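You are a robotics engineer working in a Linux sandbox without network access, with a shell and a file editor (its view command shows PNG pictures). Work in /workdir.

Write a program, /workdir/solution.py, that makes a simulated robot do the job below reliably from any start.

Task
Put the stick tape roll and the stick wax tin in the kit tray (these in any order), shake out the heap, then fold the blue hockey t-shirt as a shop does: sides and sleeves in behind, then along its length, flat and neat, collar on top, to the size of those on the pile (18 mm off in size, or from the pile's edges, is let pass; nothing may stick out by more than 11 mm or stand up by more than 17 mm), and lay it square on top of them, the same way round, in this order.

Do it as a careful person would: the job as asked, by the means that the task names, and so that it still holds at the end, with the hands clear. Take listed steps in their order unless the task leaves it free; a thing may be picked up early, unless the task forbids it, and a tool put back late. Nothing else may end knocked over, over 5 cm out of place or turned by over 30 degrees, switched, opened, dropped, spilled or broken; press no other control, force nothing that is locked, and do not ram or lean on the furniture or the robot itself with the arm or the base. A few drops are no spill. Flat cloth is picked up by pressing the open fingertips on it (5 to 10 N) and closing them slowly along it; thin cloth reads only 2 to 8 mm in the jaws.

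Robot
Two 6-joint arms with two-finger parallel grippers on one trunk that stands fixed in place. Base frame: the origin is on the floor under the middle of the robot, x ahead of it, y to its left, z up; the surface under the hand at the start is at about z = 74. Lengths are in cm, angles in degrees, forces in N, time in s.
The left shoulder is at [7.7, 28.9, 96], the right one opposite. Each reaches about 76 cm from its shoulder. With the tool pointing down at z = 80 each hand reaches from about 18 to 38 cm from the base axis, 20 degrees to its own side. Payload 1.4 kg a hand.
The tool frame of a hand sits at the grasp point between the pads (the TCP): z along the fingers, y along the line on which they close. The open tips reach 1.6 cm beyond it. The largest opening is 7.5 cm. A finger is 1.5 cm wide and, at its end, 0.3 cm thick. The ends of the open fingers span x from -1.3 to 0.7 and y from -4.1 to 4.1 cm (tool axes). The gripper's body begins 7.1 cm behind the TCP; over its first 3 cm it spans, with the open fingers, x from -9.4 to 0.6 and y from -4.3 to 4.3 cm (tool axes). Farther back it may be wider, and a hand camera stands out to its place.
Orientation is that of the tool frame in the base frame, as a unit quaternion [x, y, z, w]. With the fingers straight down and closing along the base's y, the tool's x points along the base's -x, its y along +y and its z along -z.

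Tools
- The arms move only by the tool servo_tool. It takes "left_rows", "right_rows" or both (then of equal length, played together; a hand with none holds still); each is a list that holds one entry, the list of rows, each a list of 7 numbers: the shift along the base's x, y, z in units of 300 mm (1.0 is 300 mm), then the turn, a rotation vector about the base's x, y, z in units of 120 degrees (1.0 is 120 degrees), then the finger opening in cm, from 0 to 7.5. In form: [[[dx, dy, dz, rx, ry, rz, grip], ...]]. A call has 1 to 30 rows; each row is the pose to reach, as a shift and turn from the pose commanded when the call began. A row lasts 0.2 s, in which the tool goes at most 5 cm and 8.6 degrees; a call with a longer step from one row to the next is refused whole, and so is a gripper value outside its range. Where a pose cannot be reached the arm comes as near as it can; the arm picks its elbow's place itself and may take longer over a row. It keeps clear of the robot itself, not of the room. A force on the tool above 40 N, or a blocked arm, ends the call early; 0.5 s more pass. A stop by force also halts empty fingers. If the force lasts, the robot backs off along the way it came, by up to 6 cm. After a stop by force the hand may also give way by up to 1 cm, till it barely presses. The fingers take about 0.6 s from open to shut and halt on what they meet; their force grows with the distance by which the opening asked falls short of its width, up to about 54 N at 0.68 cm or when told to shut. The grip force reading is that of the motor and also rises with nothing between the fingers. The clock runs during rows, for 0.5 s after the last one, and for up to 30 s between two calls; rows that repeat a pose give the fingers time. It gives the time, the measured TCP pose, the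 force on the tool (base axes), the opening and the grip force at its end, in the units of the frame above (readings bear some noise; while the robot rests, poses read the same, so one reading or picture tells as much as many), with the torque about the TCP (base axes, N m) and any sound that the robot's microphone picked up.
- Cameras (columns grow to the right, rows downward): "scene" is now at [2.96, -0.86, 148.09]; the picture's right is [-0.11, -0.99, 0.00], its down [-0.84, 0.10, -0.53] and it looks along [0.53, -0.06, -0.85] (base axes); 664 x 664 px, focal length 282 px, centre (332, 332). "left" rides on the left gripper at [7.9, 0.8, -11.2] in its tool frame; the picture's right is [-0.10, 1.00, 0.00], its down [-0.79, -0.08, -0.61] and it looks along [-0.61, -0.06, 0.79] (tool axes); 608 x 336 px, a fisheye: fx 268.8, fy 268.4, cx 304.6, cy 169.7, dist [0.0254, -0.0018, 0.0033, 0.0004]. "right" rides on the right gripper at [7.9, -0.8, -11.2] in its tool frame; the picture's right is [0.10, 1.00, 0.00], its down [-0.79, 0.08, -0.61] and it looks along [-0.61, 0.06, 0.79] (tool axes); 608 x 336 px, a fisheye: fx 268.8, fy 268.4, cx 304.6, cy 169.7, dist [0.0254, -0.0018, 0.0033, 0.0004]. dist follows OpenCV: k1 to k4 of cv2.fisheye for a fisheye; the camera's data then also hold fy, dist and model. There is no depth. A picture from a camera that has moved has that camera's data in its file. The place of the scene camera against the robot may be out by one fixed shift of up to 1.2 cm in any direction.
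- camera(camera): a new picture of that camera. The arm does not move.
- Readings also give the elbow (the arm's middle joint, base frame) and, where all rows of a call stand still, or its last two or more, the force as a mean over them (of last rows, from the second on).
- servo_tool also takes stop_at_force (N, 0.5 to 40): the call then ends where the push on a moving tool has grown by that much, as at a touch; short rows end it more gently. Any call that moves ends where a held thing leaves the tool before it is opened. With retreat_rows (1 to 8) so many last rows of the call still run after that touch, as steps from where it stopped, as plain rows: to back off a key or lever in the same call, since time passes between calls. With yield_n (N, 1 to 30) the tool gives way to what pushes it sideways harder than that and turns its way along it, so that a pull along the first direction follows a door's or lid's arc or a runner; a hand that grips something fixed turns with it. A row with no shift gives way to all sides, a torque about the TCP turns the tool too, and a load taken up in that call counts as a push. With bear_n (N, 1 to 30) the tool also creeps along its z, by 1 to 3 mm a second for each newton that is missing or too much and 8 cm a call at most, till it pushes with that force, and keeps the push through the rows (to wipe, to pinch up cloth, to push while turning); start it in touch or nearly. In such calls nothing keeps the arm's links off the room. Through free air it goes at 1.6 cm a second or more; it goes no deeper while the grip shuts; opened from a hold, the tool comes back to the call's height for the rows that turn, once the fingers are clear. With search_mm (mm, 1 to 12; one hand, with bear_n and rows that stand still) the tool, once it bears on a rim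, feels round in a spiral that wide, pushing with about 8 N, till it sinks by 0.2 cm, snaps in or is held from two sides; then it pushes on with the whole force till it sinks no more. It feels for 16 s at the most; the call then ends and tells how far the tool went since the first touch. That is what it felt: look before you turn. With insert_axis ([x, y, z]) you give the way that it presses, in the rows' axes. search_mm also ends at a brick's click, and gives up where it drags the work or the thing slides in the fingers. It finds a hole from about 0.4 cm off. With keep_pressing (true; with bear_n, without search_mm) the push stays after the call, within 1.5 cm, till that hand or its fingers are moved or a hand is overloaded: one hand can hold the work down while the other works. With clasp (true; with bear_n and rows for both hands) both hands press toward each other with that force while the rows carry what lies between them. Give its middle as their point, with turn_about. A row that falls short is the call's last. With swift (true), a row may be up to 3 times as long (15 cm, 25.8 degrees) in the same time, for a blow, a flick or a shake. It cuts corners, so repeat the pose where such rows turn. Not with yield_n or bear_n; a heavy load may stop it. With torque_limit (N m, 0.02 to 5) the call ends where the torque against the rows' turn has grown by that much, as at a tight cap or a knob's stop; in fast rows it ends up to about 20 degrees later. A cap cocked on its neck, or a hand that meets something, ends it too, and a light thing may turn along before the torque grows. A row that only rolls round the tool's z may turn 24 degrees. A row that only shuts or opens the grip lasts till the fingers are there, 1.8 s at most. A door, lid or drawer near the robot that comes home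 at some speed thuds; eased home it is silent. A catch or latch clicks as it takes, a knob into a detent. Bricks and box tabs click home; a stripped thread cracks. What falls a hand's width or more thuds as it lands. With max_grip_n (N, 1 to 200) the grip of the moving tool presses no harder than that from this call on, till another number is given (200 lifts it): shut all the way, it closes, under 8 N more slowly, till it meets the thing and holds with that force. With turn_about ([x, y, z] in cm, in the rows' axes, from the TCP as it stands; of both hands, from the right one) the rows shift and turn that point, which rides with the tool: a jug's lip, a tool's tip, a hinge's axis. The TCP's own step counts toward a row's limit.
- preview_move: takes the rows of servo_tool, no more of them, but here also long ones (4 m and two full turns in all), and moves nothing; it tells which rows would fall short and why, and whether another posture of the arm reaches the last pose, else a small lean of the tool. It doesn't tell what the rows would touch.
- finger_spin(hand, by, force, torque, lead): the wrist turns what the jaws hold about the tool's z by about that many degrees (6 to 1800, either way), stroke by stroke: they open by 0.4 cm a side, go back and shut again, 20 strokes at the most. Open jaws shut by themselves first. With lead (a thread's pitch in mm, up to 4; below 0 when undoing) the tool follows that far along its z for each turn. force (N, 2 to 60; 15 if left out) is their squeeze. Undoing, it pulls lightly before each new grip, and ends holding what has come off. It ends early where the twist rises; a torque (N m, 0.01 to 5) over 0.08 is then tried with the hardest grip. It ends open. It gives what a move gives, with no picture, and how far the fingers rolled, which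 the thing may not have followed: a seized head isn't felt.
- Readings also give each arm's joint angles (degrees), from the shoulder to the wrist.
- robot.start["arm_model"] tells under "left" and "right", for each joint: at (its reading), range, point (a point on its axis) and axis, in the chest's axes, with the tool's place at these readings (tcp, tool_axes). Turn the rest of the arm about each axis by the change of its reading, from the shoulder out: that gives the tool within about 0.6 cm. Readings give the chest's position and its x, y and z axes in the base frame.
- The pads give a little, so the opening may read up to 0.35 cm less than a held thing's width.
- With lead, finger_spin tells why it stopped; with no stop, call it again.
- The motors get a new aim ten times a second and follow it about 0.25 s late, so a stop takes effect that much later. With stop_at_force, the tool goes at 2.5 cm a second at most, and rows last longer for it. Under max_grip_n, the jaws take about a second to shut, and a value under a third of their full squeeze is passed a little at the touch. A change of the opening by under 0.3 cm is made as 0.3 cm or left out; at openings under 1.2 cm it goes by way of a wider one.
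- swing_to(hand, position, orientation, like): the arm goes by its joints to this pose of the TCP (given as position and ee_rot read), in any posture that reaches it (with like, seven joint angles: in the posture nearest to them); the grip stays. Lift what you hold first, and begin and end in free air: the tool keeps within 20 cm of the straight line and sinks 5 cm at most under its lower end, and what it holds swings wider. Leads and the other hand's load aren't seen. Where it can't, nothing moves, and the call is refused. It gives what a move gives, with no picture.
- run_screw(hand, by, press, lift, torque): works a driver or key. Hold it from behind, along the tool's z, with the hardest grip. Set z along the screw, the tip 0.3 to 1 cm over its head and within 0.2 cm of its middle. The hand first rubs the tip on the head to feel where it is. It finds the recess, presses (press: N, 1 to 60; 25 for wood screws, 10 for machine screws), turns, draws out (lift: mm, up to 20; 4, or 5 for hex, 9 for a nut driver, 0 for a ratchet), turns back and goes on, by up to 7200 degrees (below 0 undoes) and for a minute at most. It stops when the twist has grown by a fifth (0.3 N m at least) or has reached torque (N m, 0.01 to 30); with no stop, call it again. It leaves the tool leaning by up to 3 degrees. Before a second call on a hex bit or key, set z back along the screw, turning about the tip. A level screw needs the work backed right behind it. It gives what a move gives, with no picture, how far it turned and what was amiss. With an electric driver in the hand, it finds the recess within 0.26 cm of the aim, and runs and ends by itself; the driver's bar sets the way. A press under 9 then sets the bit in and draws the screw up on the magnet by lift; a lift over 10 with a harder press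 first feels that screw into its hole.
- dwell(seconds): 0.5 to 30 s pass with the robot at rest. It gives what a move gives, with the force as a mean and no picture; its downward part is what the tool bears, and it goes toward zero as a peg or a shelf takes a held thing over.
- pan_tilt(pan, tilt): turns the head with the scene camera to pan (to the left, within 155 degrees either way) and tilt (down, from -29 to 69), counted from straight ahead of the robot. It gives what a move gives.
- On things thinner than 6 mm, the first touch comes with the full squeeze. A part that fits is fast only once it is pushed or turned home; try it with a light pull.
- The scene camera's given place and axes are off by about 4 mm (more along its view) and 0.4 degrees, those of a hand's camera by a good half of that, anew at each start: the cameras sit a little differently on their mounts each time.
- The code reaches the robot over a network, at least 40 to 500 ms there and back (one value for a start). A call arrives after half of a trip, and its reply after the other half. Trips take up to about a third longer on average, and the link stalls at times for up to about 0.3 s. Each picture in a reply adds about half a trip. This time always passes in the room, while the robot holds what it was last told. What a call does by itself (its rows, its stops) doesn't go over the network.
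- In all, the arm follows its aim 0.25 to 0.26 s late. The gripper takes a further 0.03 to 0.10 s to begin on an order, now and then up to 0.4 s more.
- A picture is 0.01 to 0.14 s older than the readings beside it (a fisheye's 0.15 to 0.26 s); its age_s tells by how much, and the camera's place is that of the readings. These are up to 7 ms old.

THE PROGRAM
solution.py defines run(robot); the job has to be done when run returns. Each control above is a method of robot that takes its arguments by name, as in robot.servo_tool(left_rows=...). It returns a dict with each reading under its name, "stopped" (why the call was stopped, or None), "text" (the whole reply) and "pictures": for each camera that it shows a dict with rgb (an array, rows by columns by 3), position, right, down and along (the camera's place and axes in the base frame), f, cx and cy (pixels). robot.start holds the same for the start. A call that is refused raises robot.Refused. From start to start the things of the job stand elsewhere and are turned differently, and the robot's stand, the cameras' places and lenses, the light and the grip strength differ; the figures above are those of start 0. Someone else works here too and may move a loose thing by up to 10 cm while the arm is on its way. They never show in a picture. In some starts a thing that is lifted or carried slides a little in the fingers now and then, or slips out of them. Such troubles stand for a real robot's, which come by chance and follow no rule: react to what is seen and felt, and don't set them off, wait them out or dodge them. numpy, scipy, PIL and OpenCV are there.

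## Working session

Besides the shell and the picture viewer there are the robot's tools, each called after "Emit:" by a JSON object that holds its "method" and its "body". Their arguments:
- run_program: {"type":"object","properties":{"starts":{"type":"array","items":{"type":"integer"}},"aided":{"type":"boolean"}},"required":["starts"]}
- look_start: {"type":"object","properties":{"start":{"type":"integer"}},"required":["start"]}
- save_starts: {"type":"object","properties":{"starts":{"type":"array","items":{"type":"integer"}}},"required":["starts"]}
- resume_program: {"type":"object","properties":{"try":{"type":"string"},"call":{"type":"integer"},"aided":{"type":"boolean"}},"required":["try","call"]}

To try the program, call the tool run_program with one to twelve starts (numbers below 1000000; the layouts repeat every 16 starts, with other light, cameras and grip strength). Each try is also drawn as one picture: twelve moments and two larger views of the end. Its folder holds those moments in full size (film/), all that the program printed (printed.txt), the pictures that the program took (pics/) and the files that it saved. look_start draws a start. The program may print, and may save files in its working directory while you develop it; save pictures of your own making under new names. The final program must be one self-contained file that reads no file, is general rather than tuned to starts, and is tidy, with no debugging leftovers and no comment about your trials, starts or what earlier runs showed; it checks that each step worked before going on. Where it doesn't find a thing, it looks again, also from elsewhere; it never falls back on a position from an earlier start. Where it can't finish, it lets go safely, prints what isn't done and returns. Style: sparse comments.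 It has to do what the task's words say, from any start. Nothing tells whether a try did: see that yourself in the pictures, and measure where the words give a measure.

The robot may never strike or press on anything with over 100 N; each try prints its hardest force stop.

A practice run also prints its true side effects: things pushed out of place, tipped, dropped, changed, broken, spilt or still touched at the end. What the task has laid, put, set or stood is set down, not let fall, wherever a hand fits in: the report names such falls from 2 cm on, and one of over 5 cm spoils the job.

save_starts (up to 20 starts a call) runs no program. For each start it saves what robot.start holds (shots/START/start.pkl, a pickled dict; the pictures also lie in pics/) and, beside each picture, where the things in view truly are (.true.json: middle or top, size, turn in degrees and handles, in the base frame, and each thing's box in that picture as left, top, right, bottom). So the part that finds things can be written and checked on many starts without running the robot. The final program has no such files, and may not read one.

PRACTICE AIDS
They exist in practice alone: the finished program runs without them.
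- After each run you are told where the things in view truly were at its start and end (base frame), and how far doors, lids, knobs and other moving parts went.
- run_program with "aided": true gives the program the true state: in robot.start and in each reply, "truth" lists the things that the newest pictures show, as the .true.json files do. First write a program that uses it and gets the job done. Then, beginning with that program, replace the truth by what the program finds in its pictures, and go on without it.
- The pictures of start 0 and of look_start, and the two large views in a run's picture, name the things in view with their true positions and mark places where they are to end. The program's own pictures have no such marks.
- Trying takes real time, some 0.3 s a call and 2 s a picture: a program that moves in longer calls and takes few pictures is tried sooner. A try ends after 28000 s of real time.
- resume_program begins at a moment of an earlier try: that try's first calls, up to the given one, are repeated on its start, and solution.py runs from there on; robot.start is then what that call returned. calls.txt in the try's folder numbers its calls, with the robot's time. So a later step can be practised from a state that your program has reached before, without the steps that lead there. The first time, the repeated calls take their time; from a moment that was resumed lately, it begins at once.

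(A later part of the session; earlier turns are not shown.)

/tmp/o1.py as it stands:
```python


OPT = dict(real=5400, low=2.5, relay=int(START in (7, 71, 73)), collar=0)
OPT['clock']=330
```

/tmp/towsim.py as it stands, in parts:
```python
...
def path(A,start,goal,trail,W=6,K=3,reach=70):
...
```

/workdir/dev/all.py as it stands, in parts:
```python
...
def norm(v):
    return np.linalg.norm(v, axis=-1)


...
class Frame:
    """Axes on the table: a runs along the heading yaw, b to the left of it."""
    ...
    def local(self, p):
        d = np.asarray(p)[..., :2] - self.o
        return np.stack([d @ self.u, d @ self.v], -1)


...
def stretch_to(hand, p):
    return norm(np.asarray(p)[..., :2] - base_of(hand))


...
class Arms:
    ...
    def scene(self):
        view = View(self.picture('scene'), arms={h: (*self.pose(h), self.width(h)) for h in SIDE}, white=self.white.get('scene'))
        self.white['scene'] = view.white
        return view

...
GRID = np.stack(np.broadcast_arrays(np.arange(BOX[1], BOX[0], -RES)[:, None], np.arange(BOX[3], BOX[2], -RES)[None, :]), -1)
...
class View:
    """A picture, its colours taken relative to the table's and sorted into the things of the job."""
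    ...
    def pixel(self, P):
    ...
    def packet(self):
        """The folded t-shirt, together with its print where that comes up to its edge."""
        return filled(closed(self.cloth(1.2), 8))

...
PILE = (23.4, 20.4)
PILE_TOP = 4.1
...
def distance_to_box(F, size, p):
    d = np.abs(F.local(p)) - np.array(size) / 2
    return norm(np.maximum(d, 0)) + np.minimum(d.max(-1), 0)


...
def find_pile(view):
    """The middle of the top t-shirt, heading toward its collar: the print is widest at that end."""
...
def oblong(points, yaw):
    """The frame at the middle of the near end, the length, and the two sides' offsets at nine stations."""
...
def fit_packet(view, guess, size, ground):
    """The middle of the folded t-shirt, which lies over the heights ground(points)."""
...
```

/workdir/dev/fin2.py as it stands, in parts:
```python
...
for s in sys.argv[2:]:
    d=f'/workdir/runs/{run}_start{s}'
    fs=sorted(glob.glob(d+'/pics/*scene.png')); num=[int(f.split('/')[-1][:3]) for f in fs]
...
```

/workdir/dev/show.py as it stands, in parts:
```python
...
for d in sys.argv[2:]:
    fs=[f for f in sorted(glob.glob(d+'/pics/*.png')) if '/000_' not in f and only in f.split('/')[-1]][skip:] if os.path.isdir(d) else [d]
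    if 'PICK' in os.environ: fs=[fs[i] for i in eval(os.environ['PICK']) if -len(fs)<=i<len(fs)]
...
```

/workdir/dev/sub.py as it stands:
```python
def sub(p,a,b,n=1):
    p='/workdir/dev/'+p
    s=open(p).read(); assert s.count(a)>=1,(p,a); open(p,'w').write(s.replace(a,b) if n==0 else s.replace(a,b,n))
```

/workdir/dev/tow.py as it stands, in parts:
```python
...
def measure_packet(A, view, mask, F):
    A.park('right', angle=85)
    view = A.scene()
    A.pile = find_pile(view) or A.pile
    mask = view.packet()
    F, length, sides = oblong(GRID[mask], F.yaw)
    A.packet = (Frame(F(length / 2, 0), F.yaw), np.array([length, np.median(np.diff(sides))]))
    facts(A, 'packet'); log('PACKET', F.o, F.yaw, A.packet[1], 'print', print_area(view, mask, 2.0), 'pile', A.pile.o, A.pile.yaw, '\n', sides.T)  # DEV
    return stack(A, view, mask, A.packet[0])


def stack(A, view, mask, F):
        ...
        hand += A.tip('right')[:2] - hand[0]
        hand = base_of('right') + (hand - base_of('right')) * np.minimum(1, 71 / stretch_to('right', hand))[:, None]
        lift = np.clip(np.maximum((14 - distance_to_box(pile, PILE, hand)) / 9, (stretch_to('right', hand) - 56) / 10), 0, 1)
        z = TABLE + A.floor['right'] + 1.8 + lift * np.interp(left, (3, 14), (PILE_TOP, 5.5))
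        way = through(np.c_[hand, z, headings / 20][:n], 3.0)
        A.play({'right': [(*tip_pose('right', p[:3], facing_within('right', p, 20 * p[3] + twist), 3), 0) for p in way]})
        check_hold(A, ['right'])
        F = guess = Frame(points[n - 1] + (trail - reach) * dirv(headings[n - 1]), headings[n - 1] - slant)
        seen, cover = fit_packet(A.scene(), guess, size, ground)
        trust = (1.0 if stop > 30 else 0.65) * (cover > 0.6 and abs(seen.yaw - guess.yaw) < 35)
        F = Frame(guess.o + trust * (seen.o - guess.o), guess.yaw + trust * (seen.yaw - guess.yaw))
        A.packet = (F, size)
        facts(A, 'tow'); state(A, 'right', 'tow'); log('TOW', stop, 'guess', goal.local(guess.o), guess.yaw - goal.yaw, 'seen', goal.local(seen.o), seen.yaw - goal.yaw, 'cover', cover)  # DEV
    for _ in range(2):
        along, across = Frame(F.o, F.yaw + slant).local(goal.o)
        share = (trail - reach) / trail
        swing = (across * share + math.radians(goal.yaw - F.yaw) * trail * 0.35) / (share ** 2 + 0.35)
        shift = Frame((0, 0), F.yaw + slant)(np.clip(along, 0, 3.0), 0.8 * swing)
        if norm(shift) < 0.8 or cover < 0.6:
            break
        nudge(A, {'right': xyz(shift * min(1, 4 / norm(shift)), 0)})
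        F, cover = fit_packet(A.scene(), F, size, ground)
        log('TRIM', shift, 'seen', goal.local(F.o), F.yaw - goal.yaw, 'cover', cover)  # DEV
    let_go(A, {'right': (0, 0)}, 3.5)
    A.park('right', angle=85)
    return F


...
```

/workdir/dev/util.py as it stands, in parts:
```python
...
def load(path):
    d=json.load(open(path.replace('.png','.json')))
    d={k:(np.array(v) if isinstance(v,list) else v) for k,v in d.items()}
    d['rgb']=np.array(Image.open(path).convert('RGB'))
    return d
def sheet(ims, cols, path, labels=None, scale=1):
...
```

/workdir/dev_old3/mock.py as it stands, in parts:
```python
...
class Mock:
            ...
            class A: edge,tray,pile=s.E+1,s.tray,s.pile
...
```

```bash
cd /workdir/dev; head -8 mock.py; sed -n '128,150p' mock.py; cat mk.sh; head -c 600 o1.py; head -12 lib.py
```

```text
"""Rough stand-in: one-layer PBD cloth without self contact, drawn into synthetic pictures."""
exec(open('/workdir/dev/all.py').read().replace("__name__='lib'","_main=__name__; __name__='lib'"))
import pickle, runpy, shutil
from matplotlib_free import inside_poly
class Refused(Exception): pass
H=2.0
def mesh():
    rim=through([*SHIRT,SHIRT[0]],0.1); idx={}; P=[]; tris=[]; quads=[]
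            if T[i,0,2]>TABLE-0.5 or T[i,0,0]<s.E: cv2.fillConvexPoly(img,px[i],(225,225,225) if front[i] and PRINT[i] else tuple(int(c*(0.85+0.25*front[i]+0.1*rank[i])) for c in (60,100,170)),cv2.LINE_8,3)
        img[V.behind_arms({h:(*s.st[h][:2],0) for h in SIDE}) if camera=='scene' else grown(V.behind_fingers(*s.st[camera])&(V.covered(np.array([p+R@v for v in ((-15,-9,2),(-15,9,2),(2,-9,2),(2,9,2),(-9,-9,-9),(-9,9,-9))]))),-3)]=60
        pic['rgb']=img; s.n+=1; f=f'pics/{s.n:03d}_{camera}'
        Image.fromarray(img).save(f+'.png'); json.dump({k:(v.tolist() if isinstance(v,np.ndarray) else v) for k,v in pic.items() if k!='rgb'},open(f+'.json','w'))
        r=s.rep(); r['pictures']={camera:pic}; return r
if _main=='__main__':
    for i in map(int,sys.argv[1:]):
        d=f'/workdir/runs/mock_start{i}'; shutil.rmtree(d,True); os.makedirs(d+'/pics'); os.chdir(d)
        g=runpy.run_path('/workdir/solution.py'); G=g['run'].__globals__; m=Mock(i)
        def things(A): A.tray=find_tray(A.scene(),G['on_table'](A)); return []
        G['stow_both']=things; t=time.time(); g['run'](m); print('start',i,'time',round(m.t),'real',round(time.time()-t))
#!/bin/bash
cd /workdir/dev; cat lib.py vis.py things.py moves.py fold.py heap.py tow.py dbg.py main.py "$@" > ../solution.py; python3 -c "import ast;ast.parse(open('../solution.py').read())"


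OPT = dict(real=6800, relay=int(START in (114, 116, 124)))
"""Stows the tape roll and the wax tin, opens out and folds the t-shirt, and lays it on the pile."""
import math
import time
from itertools import takewhile
import numpy as np
import cv2
from scipy.optimize import least_squares
from scipy.spatial.transform import Rotation as Rot

SIDE = {'left': 1, 'right': -1}
OTHER = {'left': 'right', 'right': 'left'}
TABLE = 74.0
```

```bash
cd /workdir; cat dev_old11/all.py | head -12; cp dev_old11/all.py dev/all.py; timeout 70 python3 -u dev/mock.py 7 2>&1 | tail -25
```

```text
import os,sys
sys.path.insert(0,'/workdir/dev')
from util import *
__name__='lib'
for _f in os.environ.get('MODS','lib vis dbg').split():
    exec(compile(open(f'/workdir/dev/{_f}.py').read(),_f+'.py','exec'))
def hand_pose(pic,side):
    """tool pose from the camera's"""
    s=1 if side=='left' else -1
    C=np.array([[-0.10*s,1,0],[-0.79,-0.08*s,-0.61],[-0.61,-0.06*s,0.79]]).T
    U,_,V=np.linalg.svd(C); C=U@V
    R=np.stack([pic['right'],pic['down'],pic['along']],1)@C.T
6 s: fold first side
36 s: fold second side
64 s: fold strip
78 s: fold strip
108 s: smooth collar
122 s: measure packet
159 s: shake out
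174 s: shake out
245 s: spread
```

```bash
cd /workdir/dev; cat > /tmp/q5.py <<'E'
exec(open('/workdir/dev/all.py').read())
fs=sorted(glob.glob('/workdir/runs/mock_start7/pics/*scene.png'))
ims=[load(f)['rgb'][150:480,200:] for f in fs[8:26]]
sheet(ims,6,'/workdir/v/a.png',[f.split('/')[-1] for f in fs[8:26]],0.55)
E
timeout 30 python3 /tmp/q5.py
```

```text
(no output)
```

View /workdir/v/a.png

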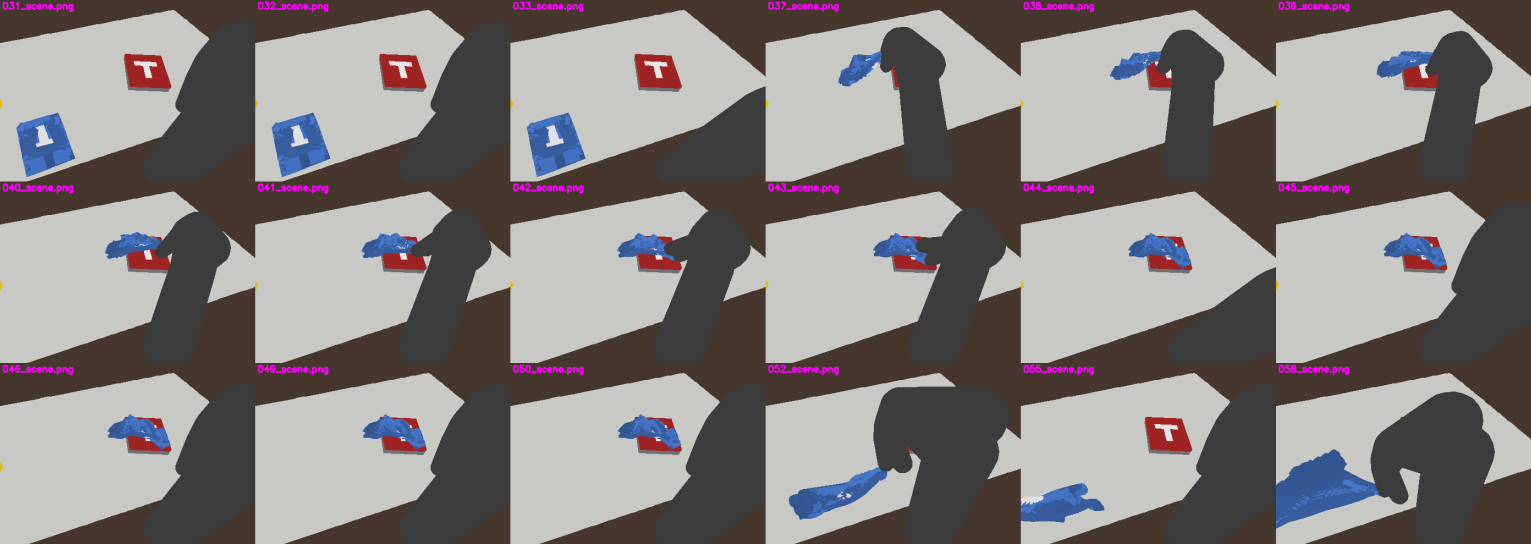

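Emit:
{"method": "run_program", "body": {"starts": [129,130,131,132,135,137,139,140,143,147]}}

```text
start 129: the program ran to its end; ended at 389 s after 216 calls; force stops 0; side effects: none; picture: runs/031_start129/film.png
truly, at the start (base frame, cm): stick tape roll middle [41.0, 16.4, 75.2], turned -103.0 degrees; tray top [61.0, 10.6, 74.4], turned -61.0 degrees; stick wax tin middle [39.8, 4.1, 75.2], turned -100.0 degrees; blue hockey t-shirt middle [52.4, -29.2, 74.2], its own corners (two of the hem, then the upper outer ends) [[26.3, -47.3, 74.2], [26.5, -10.8, 74.3], [65.2, -1.9, 74.3], [64.9, -56.7, 74.3]], the middle of its top edge [74.8, -29.4, 74.2], 100% lying open
truly, at the end (base frame, cm): stick tape roll middle [64.7, 12.2, 75.6], turned -101.0 degrees; tray top [61.8, 10.9, 74.4], turned -61.0 degrees; stick wax tin middle [58.5, 9.2, 75.6], turned -86.0 degrees; blue hockey t-shirt middle [46.7, -72.8, 79.2], its own corners (two of the hem, then the upper outer ends) [[54.7, -61.3, 78.6], [59.3, -73.9, 78.6], [49.6, -71.4, 78.6], [46.5, -72.8, 78.6]], the middle of its top edge [58.1, -70.6, 79.3], 29% lying open; folded red t-shirt middle [45.4, -72.9, 77.1], turned -63.0 degrees; folded grey t-shirt middle [45.0, -72.7, 75.0], turned -66.0 degrees
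75 s: fold first side
107 s: fold first side
166 s: fold second side
238 s: fold strip
254 s: fold strip
309 s: measure packet
359 s: check stack
Not done: the t-shirt lies about 2.8 cm off the edges of the pile.

start 130: the program ran to its end; ended at 341 s after 210 calls; force stops 0; side effects: none; picture: runs/031_start130/film.png
truly, at the start (base frame, cm): stick tape roll middle [30.1, 26.8, 75.2], turned -71.0 degrees; tray top [46.3, 19.0, 74.4], turned -109.0 degrees; stick wax tin middle [28.3, 17.9, 75.2], turned 87.0 degrees; blue hockey t-shirt middle [48.8, -18.3, 74.2], its own corners (two of the hem, then the upper outer ends) [[22.8, -36.6, 74.2], [22.8, -0.1, 74.2], [61.4, 9.1, 74.3], [61.5, -45.7, 74.3]], the middle of its top edge [71.2, -18.3, 74.2], 100% lying open; kit tray middle [46.3, 19.0, 75.7], turned -109.0 degrees
truly, at the end (base frame, cm): stick tape roll middle [49.8, 20.6, 75.6], turned -79.0 degrees; tray top [46.7, 20.7, 74.4], turned -108.0 degrees; stick wax tin middle [42.9, 22.2, 75.6], turned 118.0 degrees; blue hockey t-shirt middle [42.7, -66.0, 79.3], its own corners (two of the hem, then the upper outer ends) [[53.1, -58.9, 80.3], [53.6, -62.1, 79.4], [46.7, -63.4, 79.0], [44.0, -67.7, 78.9]], the middle of its top edge [52.7, -62.8, 79.5], 29% lying open; folded red t-shirt middle [44.4, -66.2, 77.1], turned -73.0 degrees; folded grey t-shirt middle [44.3, -65.3, 75.0], turned -75.0 degrees; kit tray middle [46.7, 20.7, 75.7], turned -108.0 degrees
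64 s: fold first side
92 s: fold first side
145 s: fold second side
203 s: fold strip
217 s: fold strip
257 s: measure packet
311 s: check stack

start 131: the program ran to its end; ended at 353 s after 203 calls; force stops 0; side effects: none; picture: runs/031_start131/film.png
truly, at the start (base frame, cm): stick tape roll middle [32.9, 15.5, 75.2], turned 45.0 degrees; tray top [59.5, 16.4, 74.4], turned -57.0 degrees; stick wax tin middle [42.6, 18.5, 75.2], turned -119.0 degrees; blue hockey t-shirt middle [54.3, -22.3, 74.2], its own corners (two of the hem, then the upper outer ends) [[28.0, -40.1, 74.2], [28.7, -3.6, 74.3], [67.5, 4.9, 74.3], [66.5, -50.0, 74.3]], the middle of its top edge [76.7, -22.7, 74.2], 100% lying open; kit tray middle [59.5, 16.4, 75.7], turned -57.0 degrees
truly, at the end (base frame, cm): stick tape roll middle [62.4, 18.7, 75.6], turned 64.0 degrees; tray top [60.3, 16.9, 74.4], turned -56.0 degrees; stick wax tin middle [56.9, 14.8, 75.6], turned -119.0 degrees; blue hockey t-shirt middle [48.2, -66.3, 79.5], its own corners (two of the hem, then the upper outer ends) [[59.7, -63.3, 79.0], [59.5, -66.1, 79.3], [50.5, -66.5, 79.6], [45.2, -64.6, 79.8]], the middle of its top edge [59.4, -66.0, 79.6], 28% lying open; folded red t-shirt middle [50.2, -67.1, 77.1], turned -85.0 degrees; folded grey t-shirt middle [50.3, -66.5, 75.0], turned -88.0 degrees
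72 s: fold first side
104 s: fold first side
177 s: fold second side
216 s: fold strip
232 s: fold strip
274 s: measure packet
321 s: check stack

start 132: the program ran to its end; ended at 368 s after 224 calls; force stops 0; side effects: none; picture: runs/031_start132/film.png
truly, at the start (base frame, cm): stick tape roll middle [44.8, 32.4, 75.2], turned -88.0 degrees; tray top [53.6, 17.0, 74.4], turned -104.0 degrees; stick wax tin middle [27.9, 17.0, 75.2], turned -88.0 degrees; blue hockey t-shirt middle [52.2, -19.3, 74.2], its own corners (two of the hem, then the upper outer ends) [[25.7, -36.9, 74.2], [26.7, -0.4, 74.3], [65.6, 7.8, 74.3], [64.1, -47.1, 74.3]], the middle of its top edge [74.6, -19.9, 74.2], 100% lying open; kit tray middle [53.6, 17.0, 75.7], turned -104.0 degrees
truly, at the end (base frame, cm): stick tape roll middle [56.9, 18.0, 75.6], turned -106.0 degrees; tray top [53.7, 18.6, 74.4], turned -101.0 degrees; stick wax tin middle [50.3, 19.4, 75.6], turned -85.0 degrees; blue hockey t-shirt middle [40.8, -63.3, 79.3], its own corners (two of the hem, then the upper outer ends) [[51.6, -56.8, 79.0], [53.8, -62.5, 79.2], [41.8, -61.2, 79.9], [39.2, -63.7, 79.0]], the middle of its top edge [51.0, -62.1, 79.0], 29% lying open; folded grey t-shirt middle [43.5, -62.7, 75.0], turned -76.0 degrees
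Trying again: the wax tin is not where it was
81 s: fold first side
110 s: fold first side
156 s: fold second side
211 s: fold strip
226 s: fold strip
278 s: measure packet
339 s: check stack

start 135: the program ran to its end; ended at 348 s after 211 calls; force stops 0; side effects: none; picture: runs/031_start135/film.png
truly, at the start (base frame, cm): stick tape roll middle [38.3, 30.4, 75.2], turned -95.0 degrees; tray top [56.7, 25.1, 74.4], turned -120.0 degrees; stick wax tin middle [33.4, 20.3, 75.2], turned -127.0 degrees; blue hockey t-shirt middle [51.5, -13.7, 74.2], its own corners (two of the hem, then the upper outer ends) [[24.7, -30.6, 74.2], [26.5, 5.8, 74.2], [65.5, 13.1, 74.3], [62.8, -41.7, 74.3]], the middle of its top edge [73.9, -14.8, 74.2], 100% lying open; kit tray middle [56.7, 25.1, 75.7], turned -120.0 degrees
truly, at the end (base frame, cm): stick tape roll middle [58.2, 24.3, 75.6], turned -104.0 degrees; tray top [56.7, 25.1, 74.4], turned -120.0 degrees; stick wax tin middle [52.3, 27.2, 75.6], turned -110.0 degrees; blue hockey t-shirt middle [52.9, -59.4, 78.9], its own corners (two of the hem, then the upper outer ends) [[70.7, -54.0, 77.5], [62.2, -66.5, 79.7], [57.1, -59.1, 79.3], [51.4, -59.7, 78.6]], the middle of its top edge [60.5, -65.4, 80.1], 30% lying open; folded red t-shirt middle [58.1, -62.1, 77.1], turned -109.0 degrees; folded grey t-shirt middle [57.9, -61.7, 75.0], turned -111.0 degrees
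62 s: fold first side
112 s: fold second side
204 s: fold strip
219 s: fold strip
271 s: smooth collar
287 s: measure packet
344 s: check stack
Not done: the t-shirt lies about 5.8 cm off the edges of the pile.

start 137: the program ran to its end; ended at 281 s after 186 calls; force stops 0; side effects: none; picture: runs/031_start137/film.png
truly, at the start (base frame, cm): stick tape roll middle [30.9, 19.3, 75.2], turned -74.0 degrees; tray top [59.4, 25.3, 74.4], turned -113.0 degrees; stick wax tin middle [38.6, 11.0, 75.2], turned -91.0 degrees; blue hockey t-shirt middle [51.8, -17.5, 74.2], its own corners (two of the hem, then the upper outer ends) [[24.6, -33.9, 74.2], [27.1, 2.5, 74.3], [66.3, 9.0, 74.3], [62.6, -45.7, 74.3]], the middle of its top edge [74.1, -19.0, 74.2], 100% lying open; kit tray middle [59.4, 25.3, 75.7], turned -113.0 degrees
truly, at the end (base frame, cm): stick tape roll middle [62.3, 24.5, 75.6], turned -45.0 degrees; tray top [59.4, 25.3, 74.4], turned -113.0 degrees; stick wax tin middle [55.8, 27.0, 75.6], turned -69.0 degrees; blue hockey t-shirt middle [51.4, -64.0, 79.1], its own corners (two of the hem, then the upper outer ends) [[62.9, -55.3, 79.2], [61.9, -66.5, 79.1], [57.3, -59.7, 79.4], [54.0, -62.4, 78.6]], the middle of its top edge [63.0, -68.0, 79.5], 30% lying open; folded red t-shirt middle [53.3, -64.3, 77.1], turned -91.0 degrees; folded grey t-shirt middle [53.0, -64.1, 75.0], turned -94.0 degrees
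54 s: fold first side
101 s: fold second side
158 s: fold strip
172 s: fold strip
212 s: smooth collar
226 s: measure packet
278 s: check stack

start 139: the program ran to its end; ended at 265 s after 181 calls; force stops 0; side effects: none; picture: runs/031_start139/film.png
truly, at the start (base frame, cm): stick tape roll middle [37.1, 20.5, 75.2], turned 50.0 degrees; tray top [56.3, 17.5, 74.4], turned -108.0 degrees; stick wax tin middle [30.3, 7.7, 75.2], turned 60.0 degrees; blue hockey t-shirt middle [51.1, -21.8, 74.2], its own corners (two of the hem, then the upper outer ends) [[24.6, -39.3, 74.2], [25.7, -2.8, 74.3], [64.6, 5.2, 74.3], [62.9, -49.7, 74.3]], the middle of its top edge [73.5, -22.5, 74.2], 100% lying open; kit tray middle [56.3, 17.5, 75.7], turned -108.0 degrees
truly, at the end (base frame, cm): stick tape roll middle [59.5, 16.6, 75.6], turned 54.0 degrees; tray top [56.3, 17.5, 74.4], turned -108.0 degrees; stick wax tin middle [53.3, 19.0, 75.6], turned 89.0 degrees; blue hockey t-shirt middle [39.0, -60.4, 79.4], its own corners (two of the hem, then the upper outer ends) [[49.9, -61.0, 79.0], [49.8, -63.4, 79.1], [44.5, -58.7, 79.4], [38.9, -59.7, 79.3]], the middle of its top edge [50.2, -62.9, 79.3], 26% lying open; folded red t-shirt middle [40.8, -61.0, 77.1], turned -90.0 degrees; folded grey t-shirt middle [40.5, -60.8, 75.0], turned -93.0 degrees
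55 s: fold first side
130 s: fold second side
163 s: fold strip
177 s: fold strip
214 s: measure packet
260 s: check stack

start 140: the program ran to its end; ended at 374 s after 208 calls; force stops 0; side effects: none; picture: runs/031_start140/film.png
truly, at the start (base frame, cm): stick tape roll middle [33.7, 25.4, 75.2], turned -117.0 degrees; tray top [48.9, 12.5, 74.4], turned -86.0 degrees; stick wax tin middle [34.7, 11.7, 75.2], turned -77.0 degrees; blue hockey t-shirt middle [52.2, -17.6, 74.2], its own corners (two of the hem, then the upper outer ends) [[25.5, -34.7, 74.2], [27.0, 1.7, 74.3], [66.0, 9.3, 74.3], [63.8, -45.5, 74.3]], the middle of its top edge [74.6, -18.5, 74.2], 100% lying open; kit tray middle [48.9, 12.5, 75.7], turned -86.0 degrees
truly, at the end (base frame, cm): stick tape roll middle [51.9, 13.1, 75.6], turned -128.0 degrees; tray top [48.8, 13.0, 74.4], turned -87.0 degrees; stick wax tin middle [45.0, 12.9, 75.6], turned -70.0 degrees; blue hockey t-shirt middle [45.9, -61.3, 79.4], its own corners (two of the hem, then the upper outer ends) [[56.6, -55.0, 80.3], [57.2, -57.6, 79.9], [47.2, -59.2, 80.2], [46.6, -61.3, 78.7]], the middle of its top edge [55.2, -57.6, 80.0], 28% lying open; folded red t-shirt middle [48.1, -62.2, 77.1], turned -66.0 degrees; folded grey t-shirt middle [47.8, -61.9, 75.0], turned -68.0 degrees
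76 s: fold first side
109 s: fold first side
160 s: fold second side
221 s: fold strip
236 s: fold strip
282 s: measure packet
339 s: check stack

start 143: the program ran to its end; ended at 416 s after 233 calls; force stops 0; side effects: none; picture: runs/031_start143/film.png
truly, at the start (base frame, cm): stick tape roll middle [26.6, -3.1, 75.2], turned -73.0 degrees; tray top [44.8, 10.5, 74.4], turned -86.0 degrees; stick wax tin middle [40.5, -6.0, 75.2], turned -55.0 degrees; blue hockey t-shirt middle [45.6, -33.6, 74.2], its own corners (two of the hem, then the upper outer ends) [[19.0, -50.8, 74.2], [20.3, -14.4, 74.3], [59.3, -6.6, 74.3], [57.3, -61.4, 74.3]], the middle of its top edge [68.0, -34.4, 74.2], 100% lying open; kit tray middle [44.8, 10.5, 75.7], turned -86.0 degrees
truly, at the end (base frame, cm): stick tape roll middle [49.4, 11.4, 75.6], turned -41.0 degrees; tray top [44.7, 11.1, 74.4], turned -83.0 degrees; stick wax tin middle [42.5, 10.6, 75.6], turned -46.0 degrees; blue hockey t-shirt middle [38.8, -81.1, 79.1], its own corners (two of the hem, then the upper outer ends) [[50.8, -73.4, 77.6], [52.0, -83.3, 78.9], [41.1, -77.1, 79.6], [37.4, -78.9, 79.2]], the middle of its top edge [48.6, -78.6, 78.9], 30% lying open; folded red t-shirt middle [38.1, -81.1, 77.1], turned -78.0 degrees; folded grey t-shirt middle [38.1, -80.1, 75.0], turned -80.0 degrees
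Trying again: an arm did not get there
101 s: fold first side
132 s: fold first side
208 s: fold second side
248 s: fold strip
264 s: fold strip
306 s: smooth collar
323 s: measure packet
384 s: check stack
Not done: the t-shirt lies about 2.7 cm off the edges of the pile.
Not done: the t-shirt is folded to 24.2 by 22.5 cm, not to the size of the pile.

start 147: the program ran to its end; ended at 366 s after 237 calls; force stops 0; side effects: none; picture: runs/031_start147/film.png
truly, at the start (base frame, cm): stick tape roll middle [32.9, 15.5, 75.2], turned 45.0 degrees; tray top [59.5, 16.4, 74.4], turned -57.0 degrees; stick wax tin middle [42.6, 18.5, 75.2], turned -119.0 degrees; blue hockey t-shirt middle [54.3, -22.3, 74.2], its own corners (two of the hem, then the upper outer ends) [[28.0, -40.1, 74.2], [28.7, -3.6, 74.3], [67.5, 4.9, 74.3], [66.5, -50.0, 74.3]], the middle of its top edge [76.7, -22.7, 74.2], 100% lying open; kit tray middle [59.5, 16.4, 75.7], turned -57.0 degrees
truly, at the end (base frame, cm): stick tape roll middle [62.4, 20.1, 75.6], turned 67.0 degrees; tray top [60.1, 17.0, 74.4], turned -57.0 degrees; stick wax tin middle [56.6, 15.4, 75.6], turned -117.0 degrees; blue hockey t-shirt middle [48.0, -66.3, 79.4], its own corners (two of the hem, then the upper outer ends) [[58.8, -66.6, 79.9], [60.3, -67.3, 79.2], [50.1, -59.3, 79.9], [47.7, -66.3, 78.8]], the middle of its top edge [59.6, -67.9, 79.8], 26% lying open; folded red t-shirt middle [50.1, -67.2, 77.1], turned -85.0 degrees; folded grey t-shirt middle [50.2, -66.5, 75.0], turned -88.0 degrees
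54 s: fold first side
80 s: fold first side
140 s: fold first side
184 s: fold second side
236 s: fold strip
250 s: fold strip
293 s: measure packet
341 s: check stack
```

```bash
cd /workdir/dev; cat > /tmp/q6.py <<'E'
import os; os.environ['MODS']='lib vis'
exec(open('/workdir/dev/all.py').read())
import re
run=sys.argv[1]; ims=[];labs=[]
def cut(f,Fr,z,half=19,res=0.15):
    p=load(f); v=View(p)
    a=np.arange(half,-half,-res); A_,B_=np.meshgrid(a,a,indexing='ij')
    uv=v.pixel(np.c_[Fr(A_.ravel(),B_.ravel()),np.full(A_.size,z)]).astype(np.float32).reshape(len(a),len(a),2)
    im=cv2.remap(p['rgb'],uv[...,0],uv[...,1],cv2.INTER_CUBIC); c=len(a)/2
    for k,col in ((0,(0,255,0)),(1.8,(255,255,0))):
        cv2.rectangle(im,(int(c-(10.2+k)/res),int(c-(11.7+k)/res)),(int(c+(10.2+k)/res),int(c+(11.7+k)/res)),col,1)
    return im
for s in sys.argv[2:]:
    d=f'/workdir/runs/{run}_start{s}'
    calls=[l.split() for l in open(d+'/calls.txt') if l[0].isdigit()]
    pr=open(d+'/printed.txt').read()
    tm=float(re.findall(r'(\d+) s: measure packet',pr)[-1]); tc=float(re.findall(r'(\d+) s: check stack',pr)[-1])
    fs=sorted(glob.glob(d+'/pics/*scene.png'))
    clock={f:json.load(open(f.replace('.png','.json'))) for f in fs}
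    cams=[float(c[1]) for c in calls if c[3]=='camera']
    allp=sorted(glob.glob(d+'/pics/*.png')); allp=[f for f in allp if not os.path.basename(f).startswith('000')]
    assert len(allp)==len(cams),(len(allp),len(cams))
    T=dict(zip(allp,cams)); sc=[f for f in allp if 'scene' in f]
    pk=next(f for f in sc if T[f]>tm+1); en=[f for f in sc if T[f]<tc+1][-1]
    v=View(load(pk)); Q=find_pile(v); m=v.packet(); F,L,sides=oblong(GRID[m],180)
    size=np.array([L,np.median(np.diff(sides))])
    G,cover=fit_packet(View(load(en)),Frame(Q.o,Q.yaw+1.6),size,lambda p:PILE_TOP*np.clip(1.15-distance_to_box(Q,PILE,p)/8,0,1))
    print(s,'size',size.round(1),'pile',Q.o.round(1),round(Q.yaw,1),'end',Q.local(G.o).round(1),round(G.yaw-Q.yaw-1.6,1),round(cover,2),os.path.basename(pk),os.path.basename(en))
    ims+=[cut(pk,Frame(F(L/2,0),F.yaw),76),cut(pk,Q,77.8),cut(en,Q,79.5)]; labs+=[s+' packet',s+' pile',s+' end']
sheet(ims,6,'/workdir/v/a.png',labs)
E
timeout 100 python3 /tmp/q6.py 031 129 130 131 132 135 137 139 140 143 147
```

```text
129 size [23.8 22.2] pile [ 45.6 -74. ] 26.2 end [2.2 0.2] -2.5 0.84 197_scene.png 225_scene.png
130 size [23.9 21.7] pile [ 43.6 -65.9] 16.8 end [0.1 0.2] 0.0 0.89 188_scene.png 217_scene.png
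131 size [23.  20.5] pile [ 49.3 -65.3] 3.1 end [-0.4  0.8] 0.1 0.87 184_scene.png 210_scene.png
132 size [24.1 20.6] pile [ 43.7 -64.3] 14.4 end [-0.9  1.2] 2.6 0.91 196_scene.png 234_scene.png
135 size [24.4 20.7] pile [ 55.3 -60. ] -19.0 end [-3.2  1. ] -11.9 0.8 202_scene.png 236_scene.png
137 size [24.  21.8] pile [ 51.6 -64. ] -3.0 end [-0.   0.7] 0.7 0.89 176_scene.png 210_scene.png
139 size [23.3 20.1] pile [ 38.9 -61.4] -2.2 end [-0.2  0.2] -4.6 0.89 171_scene.png 203_scene.png
140 size [24.6 21.5] pile [ 47.1 -62.8] 22.6 end [0.2 1.1] 1.6 0.81 188_scene.png 217_scene.png
143 size [24.2 22.5] pile [ 37.9 -81.1] 11.7 end [2.4 0.3] -0.5 0.82 208_scene.png 242_scene.png
147 size [23.4 19.7] pile [ 48.  -67.1] 3.5 end [-0.2  0.6] 0.8 0.83 217_scene.png 246_scene.png
```

View /workdir/v/a.png

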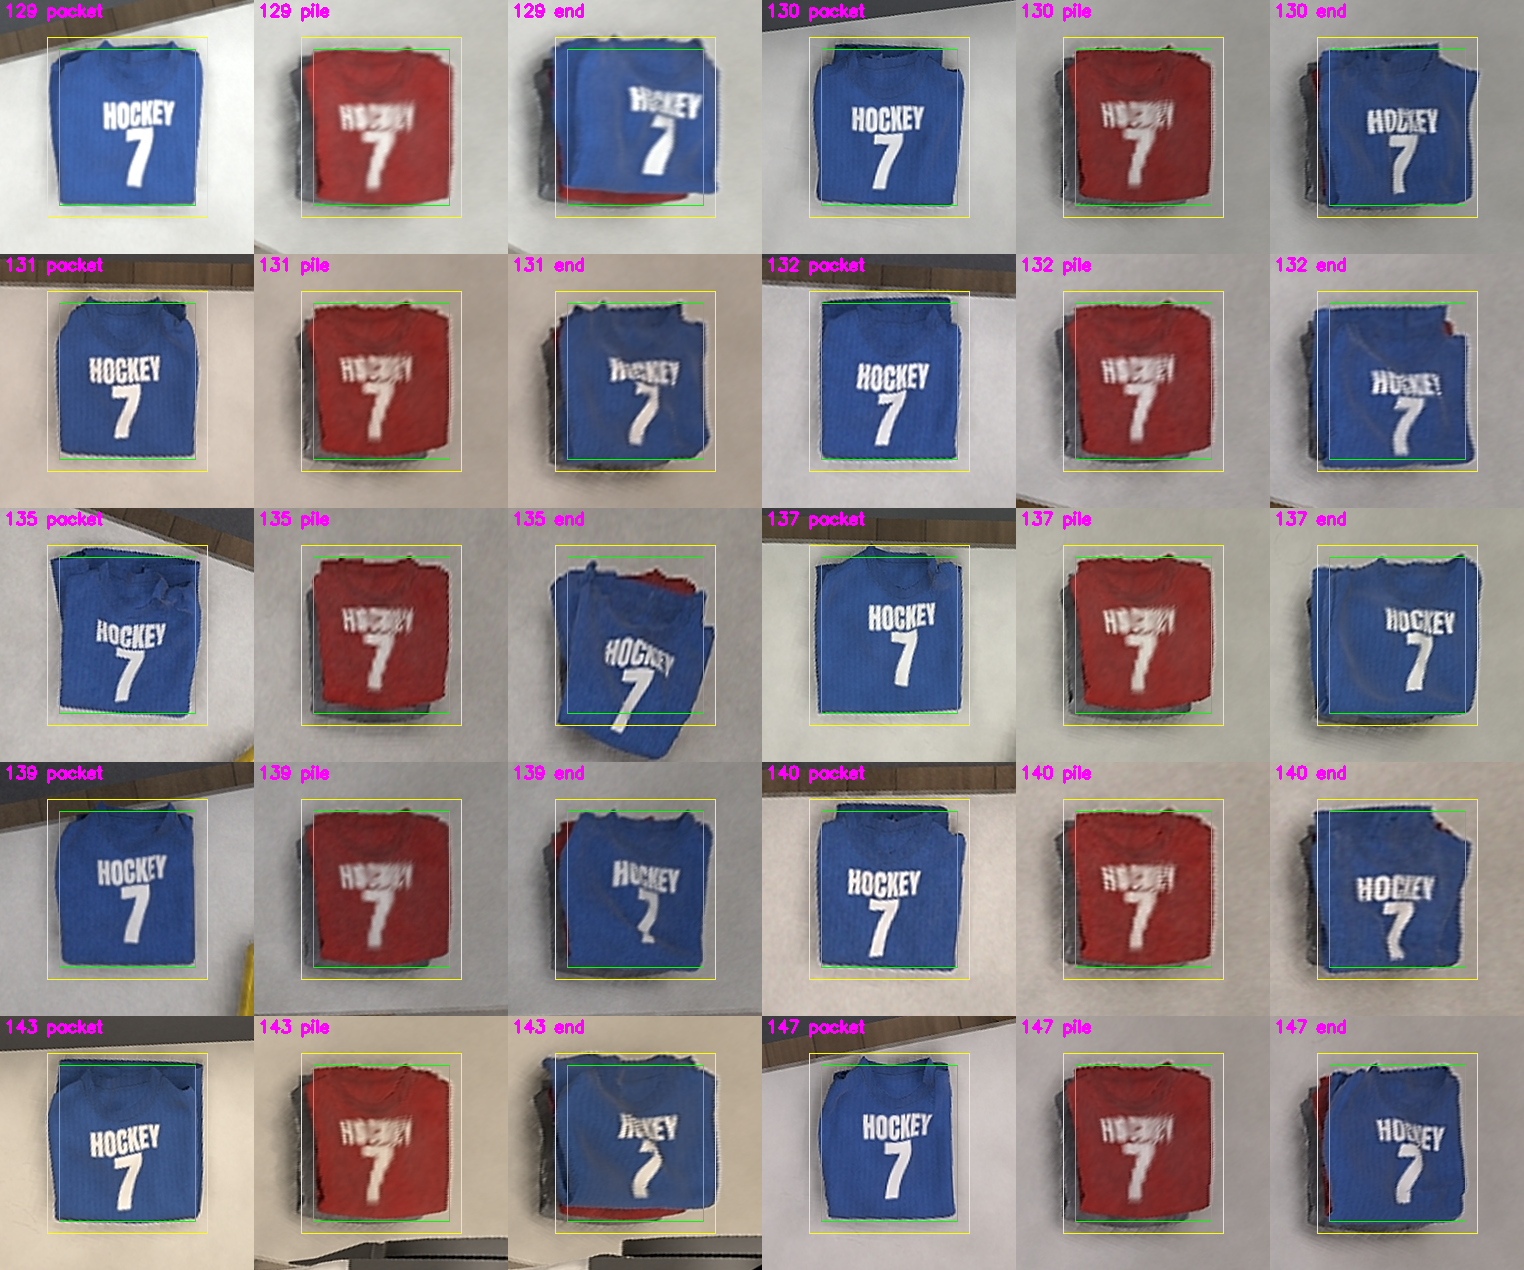

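```bash
cd /workdir/dev; cat > /tmp/q7.py <<'E'
import os; os.environ['MODS']='lib vis'
exec(open('/workdir/dev/all.py').read())
ims=[];labs=[]
for s,a,b,o,yaw in (('129',197,225,(45.6,-74),26.2),('143',208,242,(37.9,-81.1),11.7),('135',202,236,(55.3,-60),-19.0)):
    Q=Frame(o,yaw); d=f'/workdir/runs/031_start{s}/pics/'
    fs=[f for f in sorted(glob.glob(d+'*scene.png')) if a<int(os.path.basename(f)[:3])<=b][-8:]
    corner=Q(0.5-10.2,-7.8); print(s,'goal hand',corner.round(1),'stretch',stretch_to('right',corner))
    for f in fs:
        p=load(f); v=View(p); r=np.arange(26,-26,-0.24); A_,B_=np.meshgrid(r,r,indexing='ij')
        uv=v.pixel(np.c_[Q(A_.ravel(),B_.ravel()),np.full(A_.size,79.5)]).astype(np.float32).reshape(len(r),len(r),2)
        im=cv2.remap(p['rgb'],uv[...,0],uv[...,1],cv2.INTER_CUBIC); c=len(r)/2
        cv2.rectangle(im,(int(c-10.2/.24),int(c-11.7/.24)),(int(c+10.2/.24),int(c+11.7/.24)),(0,255,0),1)
        ims.append(im); labs.append(s+' '+os.path.basename(f)[:3])
sheet(ims,8,'/workdir/v/a.png',labs)
E
timeout 40 python3 /tmp/q7.py; for s in 129 143 135; do echo $s; tail -32 ../runs/031_start$s/calls.txt | head -2; done; ls -la --time-style=full-iso ../runs/031_start1{29,39,43}/{calls.txt,film.png,printed.txt} | cut -c30-
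```

```text
129 goal hand [ 40.3 -85.3] stretch 65.07897069399235
143 goal hand [ 30.  -90.7] stretch 65.27090970848958
135 goal hand [ 43.6 -64.2] stretch 50.83051440996645
129
185 342.8 s camera
186 344.7 s servo_tool
143
202 370.0 s camera
203 371.7 s servo_tool
135
180 302.6 s servo_tool
181 302.8 s camera
431 1970-01-01 00:00:00.000000000 +0000 ../runs/031_start129/calls.txt
289 1970-01-01 00:00:00.000000000 +0000 ../runs/031_start129/film.png
213 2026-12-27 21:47:31.147866459 +0000 ../runs/031_start129/printed.txt
687 1970-01-01 00:00:00.000000000 +0000 ../runs/031_start139/calls.txt
861 1970-01-01 00:00:00.000000000 +0000 ../runs/031_start139/film.png
123 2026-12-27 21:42:10.131866459 +0000 ../runs/031_start139/printed.txt
788 1970-01-01 00:00:00.000000000 +0000 ../runs/031_start143/calls.txt
144 1970-01-01 00:00:00.000000000 +0000 ../runs/031_start143/film.png
355 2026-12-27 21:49:44.971866459 +0000 ../runs/031_start143/printed.txt
```

View /workdir/v/a.png

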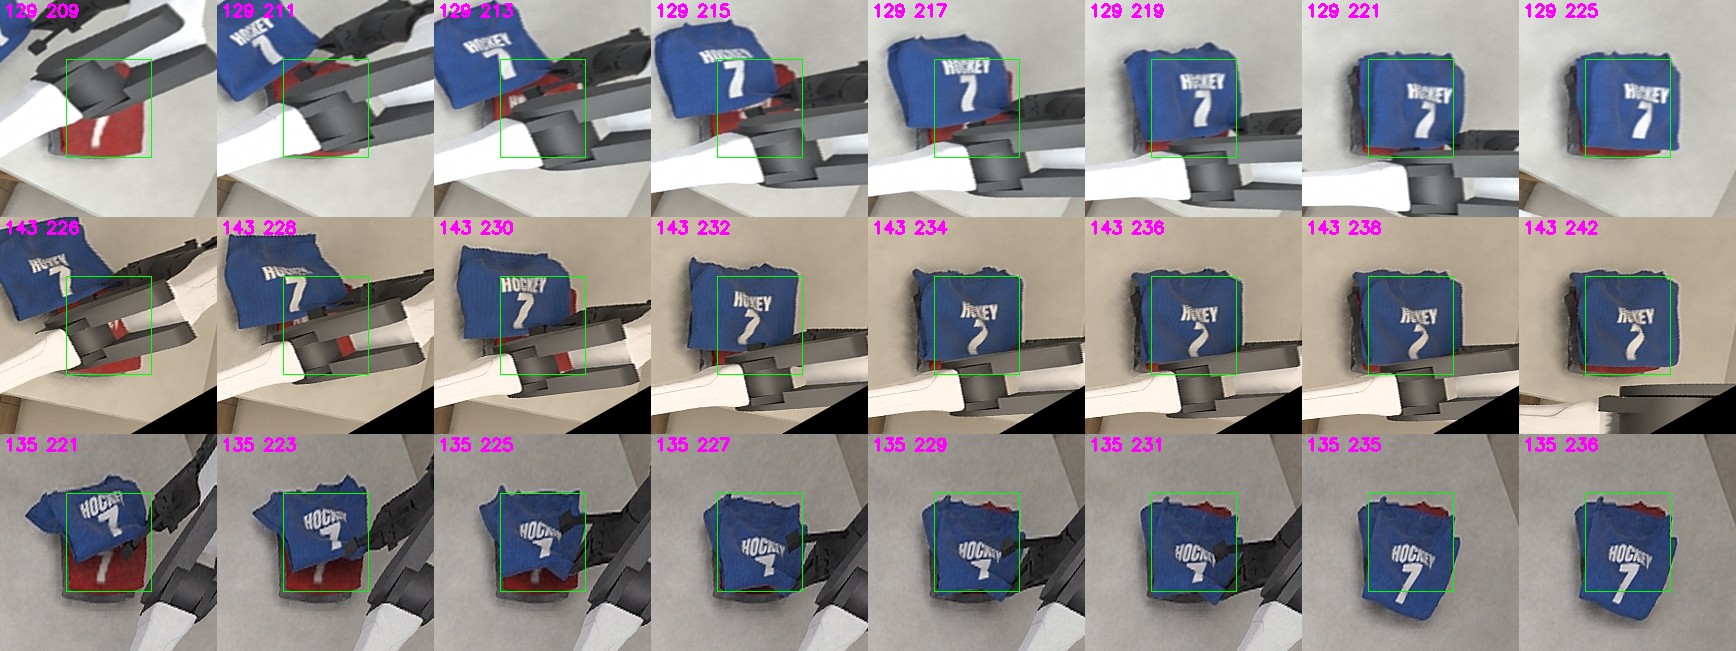

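```bash
cd /workdir/dev; sed -n '/^def fit_packet/,/^def /p' vis.py; cat > /tmp/q8.py <<'E'
import os; os.environ['MODS']='lib vis'
exec(open('/workdir/dev/all.py').read())
rows=[(129,(23.8,22.2),(45.6,-74),26.2,225),(130,(23.9,21.7),(43.6,-65.9),16.8,217),(131,(23,20.5),(49.3,-65.3),3.1,210),(132,(24.1,20.6),(43.7,-64.3),14.4,234),(135,(24.4,20.7),(55.3,-60),-19,236),(137,(24,21.8),(51.6,-64),-3,210),(139,(23.3,20.1),(38.9,-61.4),-2.2,203),(140,(24.6,21.5),(47.1,-62.8),22.6,217),(143,(24.2,22.5),(37.9,-81.1),11.7,242),(147,(23.4,19.7),(48,-67.1),3.5,246)]
for s,size,o,yaw,b in rows:
    Q=Frame(o,yaw); size=np.array(size); d=f'/workdir/runs/031_start{s}/pics/'
    fs=[f for f in sorted(glob.glob(d+'*scene.png')) if int(os.path.basename(f)[:3])<=b][-5:]
    held=(1.7,3.0)-size/2; out=[]
    for f in fs:
        dr=lambda p:PILE_TOP*np.clip(1.15-distance_to_box(Q,PILE,p)/8,0,1)
        g=(lambda p:np.maximum(dr(p),5.5-0.4*norm(p-Q(*held)))) if f!=fs[-1] else dr
        G,c=fit_packet(View(load(f)),Frame(Q(1,0.5),Q.yaw+1.6),size,g)
        out.append(f"{os.path.basename(f)[:3]}:{Q.local(G.o).round(1)}{G.yaw-Q.yaw-1.6:.0f}/{c:.2f}")
    print(s,' '.join(out))
E
timeout 100 python3 /tmp/q8.py
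```

```text
def fit_packet(view, guess, size, ground):
    """The middle of the folded t-shirt, which lies over the heights ground(points)."""
    rim = through(np.array([(1, 1), (1, -1), (-1, -1), (-1, 1), (1, 1)]) * np.array(size) / 2, 3.0)

    def solid(q):
        points = Frame(q, q[2])(*rim.T)
        return np.concatenate([xyz(points, TABLE + ground(points) + h) for h in (0.7, 2.4)])

    blue = (opened(view.masks['blue'], 1) & grown(view.covered(solid((*guess.o, guess.yaw))), 20)).astype(np.uint8)
    if not blue.any():
        return guess, 0.0
    hull = cv2.fillConvexPoly(blue, cv2.convexHull(cv2.findNonZero(blue)), 1) > 0
    inside = hull & ~view.masks['red'] | filled(view.masks['blue'])
    outside = ~inside & (view.masks['seen'] | view.masks['red'])
    q, cover = max((view.fit_solid(inside, solid, (*guess.o, guess.yaw + d), (1.5, 1.5, 5), outside) for d in (-12, 0, 12)),
                   key=lambda f: f[1])
    return Frame(q, q[2]), cover


def shift_of_outline(view, mask, at, guess, height):
129 215:[11.4  9. ]10/0.74 217:[8.3 5.7]9/0.76 219:[4.9 1.9]6/0.82 221:[2.5 0.2]0/0.81 225:[2.3 0.3]-2/0.84
130 207:[11.1  8.8]11/0.68 209:[6.9 6. ]11/0.79 211:[3.1 2.5]7/0.84 213:[0.2 0.2]2/0.83 217:[0.  0.2]1/0.89
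131 200:[11.9  8.3]14/0.62 202:[8.3 4.9]7/0.65 204:[4.3 3.1]6/0.77 206:[0.3 0.9]2/0.78 210:[-0.5  0.8]-1/0.88
132 225:[0.2 2.1]1/0.85 227:[0.  1.9]0/0.83 229:[0.1 1.5]5/0.82 233:[-0.7  1.3]1/0.91 234:[-0.9  1.2]2/0.92
135 227:[1.1 0.6]11/0.65 229:[-0.8  0.7]-3/0.66 231:[-1.1  0.9]-4/0.66 235:[-3.1  1.3]-13/0.80 236:[-3.2  1.1]-12/0.80
137 201:[8.5 4.8]5/0.76 203:[4.3 2.8]-3/0.85 205:[0.5 1.1]-1/0.84 209:[-0.1  0.8]-1/0.89 210:[-0.1  0.8]1/0.88
139 193:[13.   6.9]10/0.64 195:[6.7 4.5]-5/0.79 197:[3.7 3. ]-2/0.83 199:[0.8 0.3]-0/0.78 203:[-0.3  0.3]-5/0.89
140 207:[10.5  8.1]16/0.62 209:[6.8 6. ]15/0.68 211:[2.9 1.4]13/0.74 213:[0.6 1. ]5/0.75 217:[0.2 1. ]3/0.81
143 232:[6.4 3.2]-2/0.67 234:[4.4 1.6]2/0.70 236:[4.2 1.3]6/0.72 238:[3.7 0.4]5/0.75 242:[2.3 0.2]1/0.82
147 237:[9.  4.6]5/0.66 239:[4.  3.3]-1/0.76 241:[0.7 0.6]3/0.73 245:[-0.3  0.6]2/0.81 246:[-0.2  0.6]0/0.82
```

```bash
cd /workdir/dev; cp ../solution.py /tmp/solution_031.py; python3 - <<'E'
from sub import sub
sub('tow.py','''        seen, cover = fit_packet(A.scene(), guess, size, ground)
''','''        view = A.scene()
        seen, cover = fit_packet(view, guess, size, ground)
''')
sub('tow.py','''    for _ in range(2):
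        along, across''','''    for _ in range(2):
        # The forearm's mask may hide that the fold has stopped short.
        unmasked = fit_packet(View(view.pic), F, size, ground)
        if unmasked[1] > 0.6 and 1.8 < pile.local(unmasked[0].o)[0] < 6:
            F, cover = unmasked
        along, across''')
sub('tow.py','''        F, cover = fit_packet(A.scene(), F, size, ground)
''','''        view = A.scene()
        F, cover = fit_packet(view, F, size, ground)
''')
E
sed -i 's/^PATIENCE = .*/PATIENCE = 20000.0/' lib.py; ./final.sh; cd ..; diff /tmp/solution_031.py solution.py; timeout 50 python3 -u dev/mock.py 7 2>&1 | tail; grep -n "#" solution.py | cut -c1-130
```

```text
unused run
unused __call__
2078 lines; longest 143
15c15
< PATIENCE = 3300.0
---
> PATIENCE = 20000.0
1931c1931,1932
<         seen, cover = fit_packet(A.scene(), guess, size, ground)
---
>         view = A.scene()
>         seen, cover = fit_packet(view, guess, size, ground)
1935a1937,1940
>         # The forearm's mask may hide that the fold has stopped short.
>         unmasked = fit_packet(View(view.pic), F, size, ground)
>         if unmasked[1] > 0.6 and 1.8 < pile.local(unmasked[0].o)[0] < 6:
>             F, cover = unmasked
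1943c1948,1949
<         F, cover = fit_packet(A.scene(), F, size, ground)
---
>         view = A.scene()
>         F, cover = fit_packet(view, F, size, ground)
6 s: fold first side
36 s: fold second side
64 s: fold strip
78 s: fold strip
108 s: smooth collar
122 s: measure packet
159 s: shake out
174 s: shake out
22:# ---------------------------------------------------------------- geometry
97:# ---------------------------------------------------------------- the arms' build
231:# ---------------------------------------------------------------- moving
397:# ---------------------------------------------------------------- seeing
890:# ---------------------------------------------------------------- tape roll and wax tin
1146:# ---------------------------------------------------------------- handling cloth
1315:# ---------------------------------------------------------------- where to fold
1413:# ---------------------------------------------------------------- folding
1557:# ---------------------------------------------------------------- shaking out
1838:# ---------------------------------------------------------------- onto the pile
1937:        # The forearm's mask may hide that the fold has stopped short.
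1965:# ---------------------------------------------------------------- the job
```

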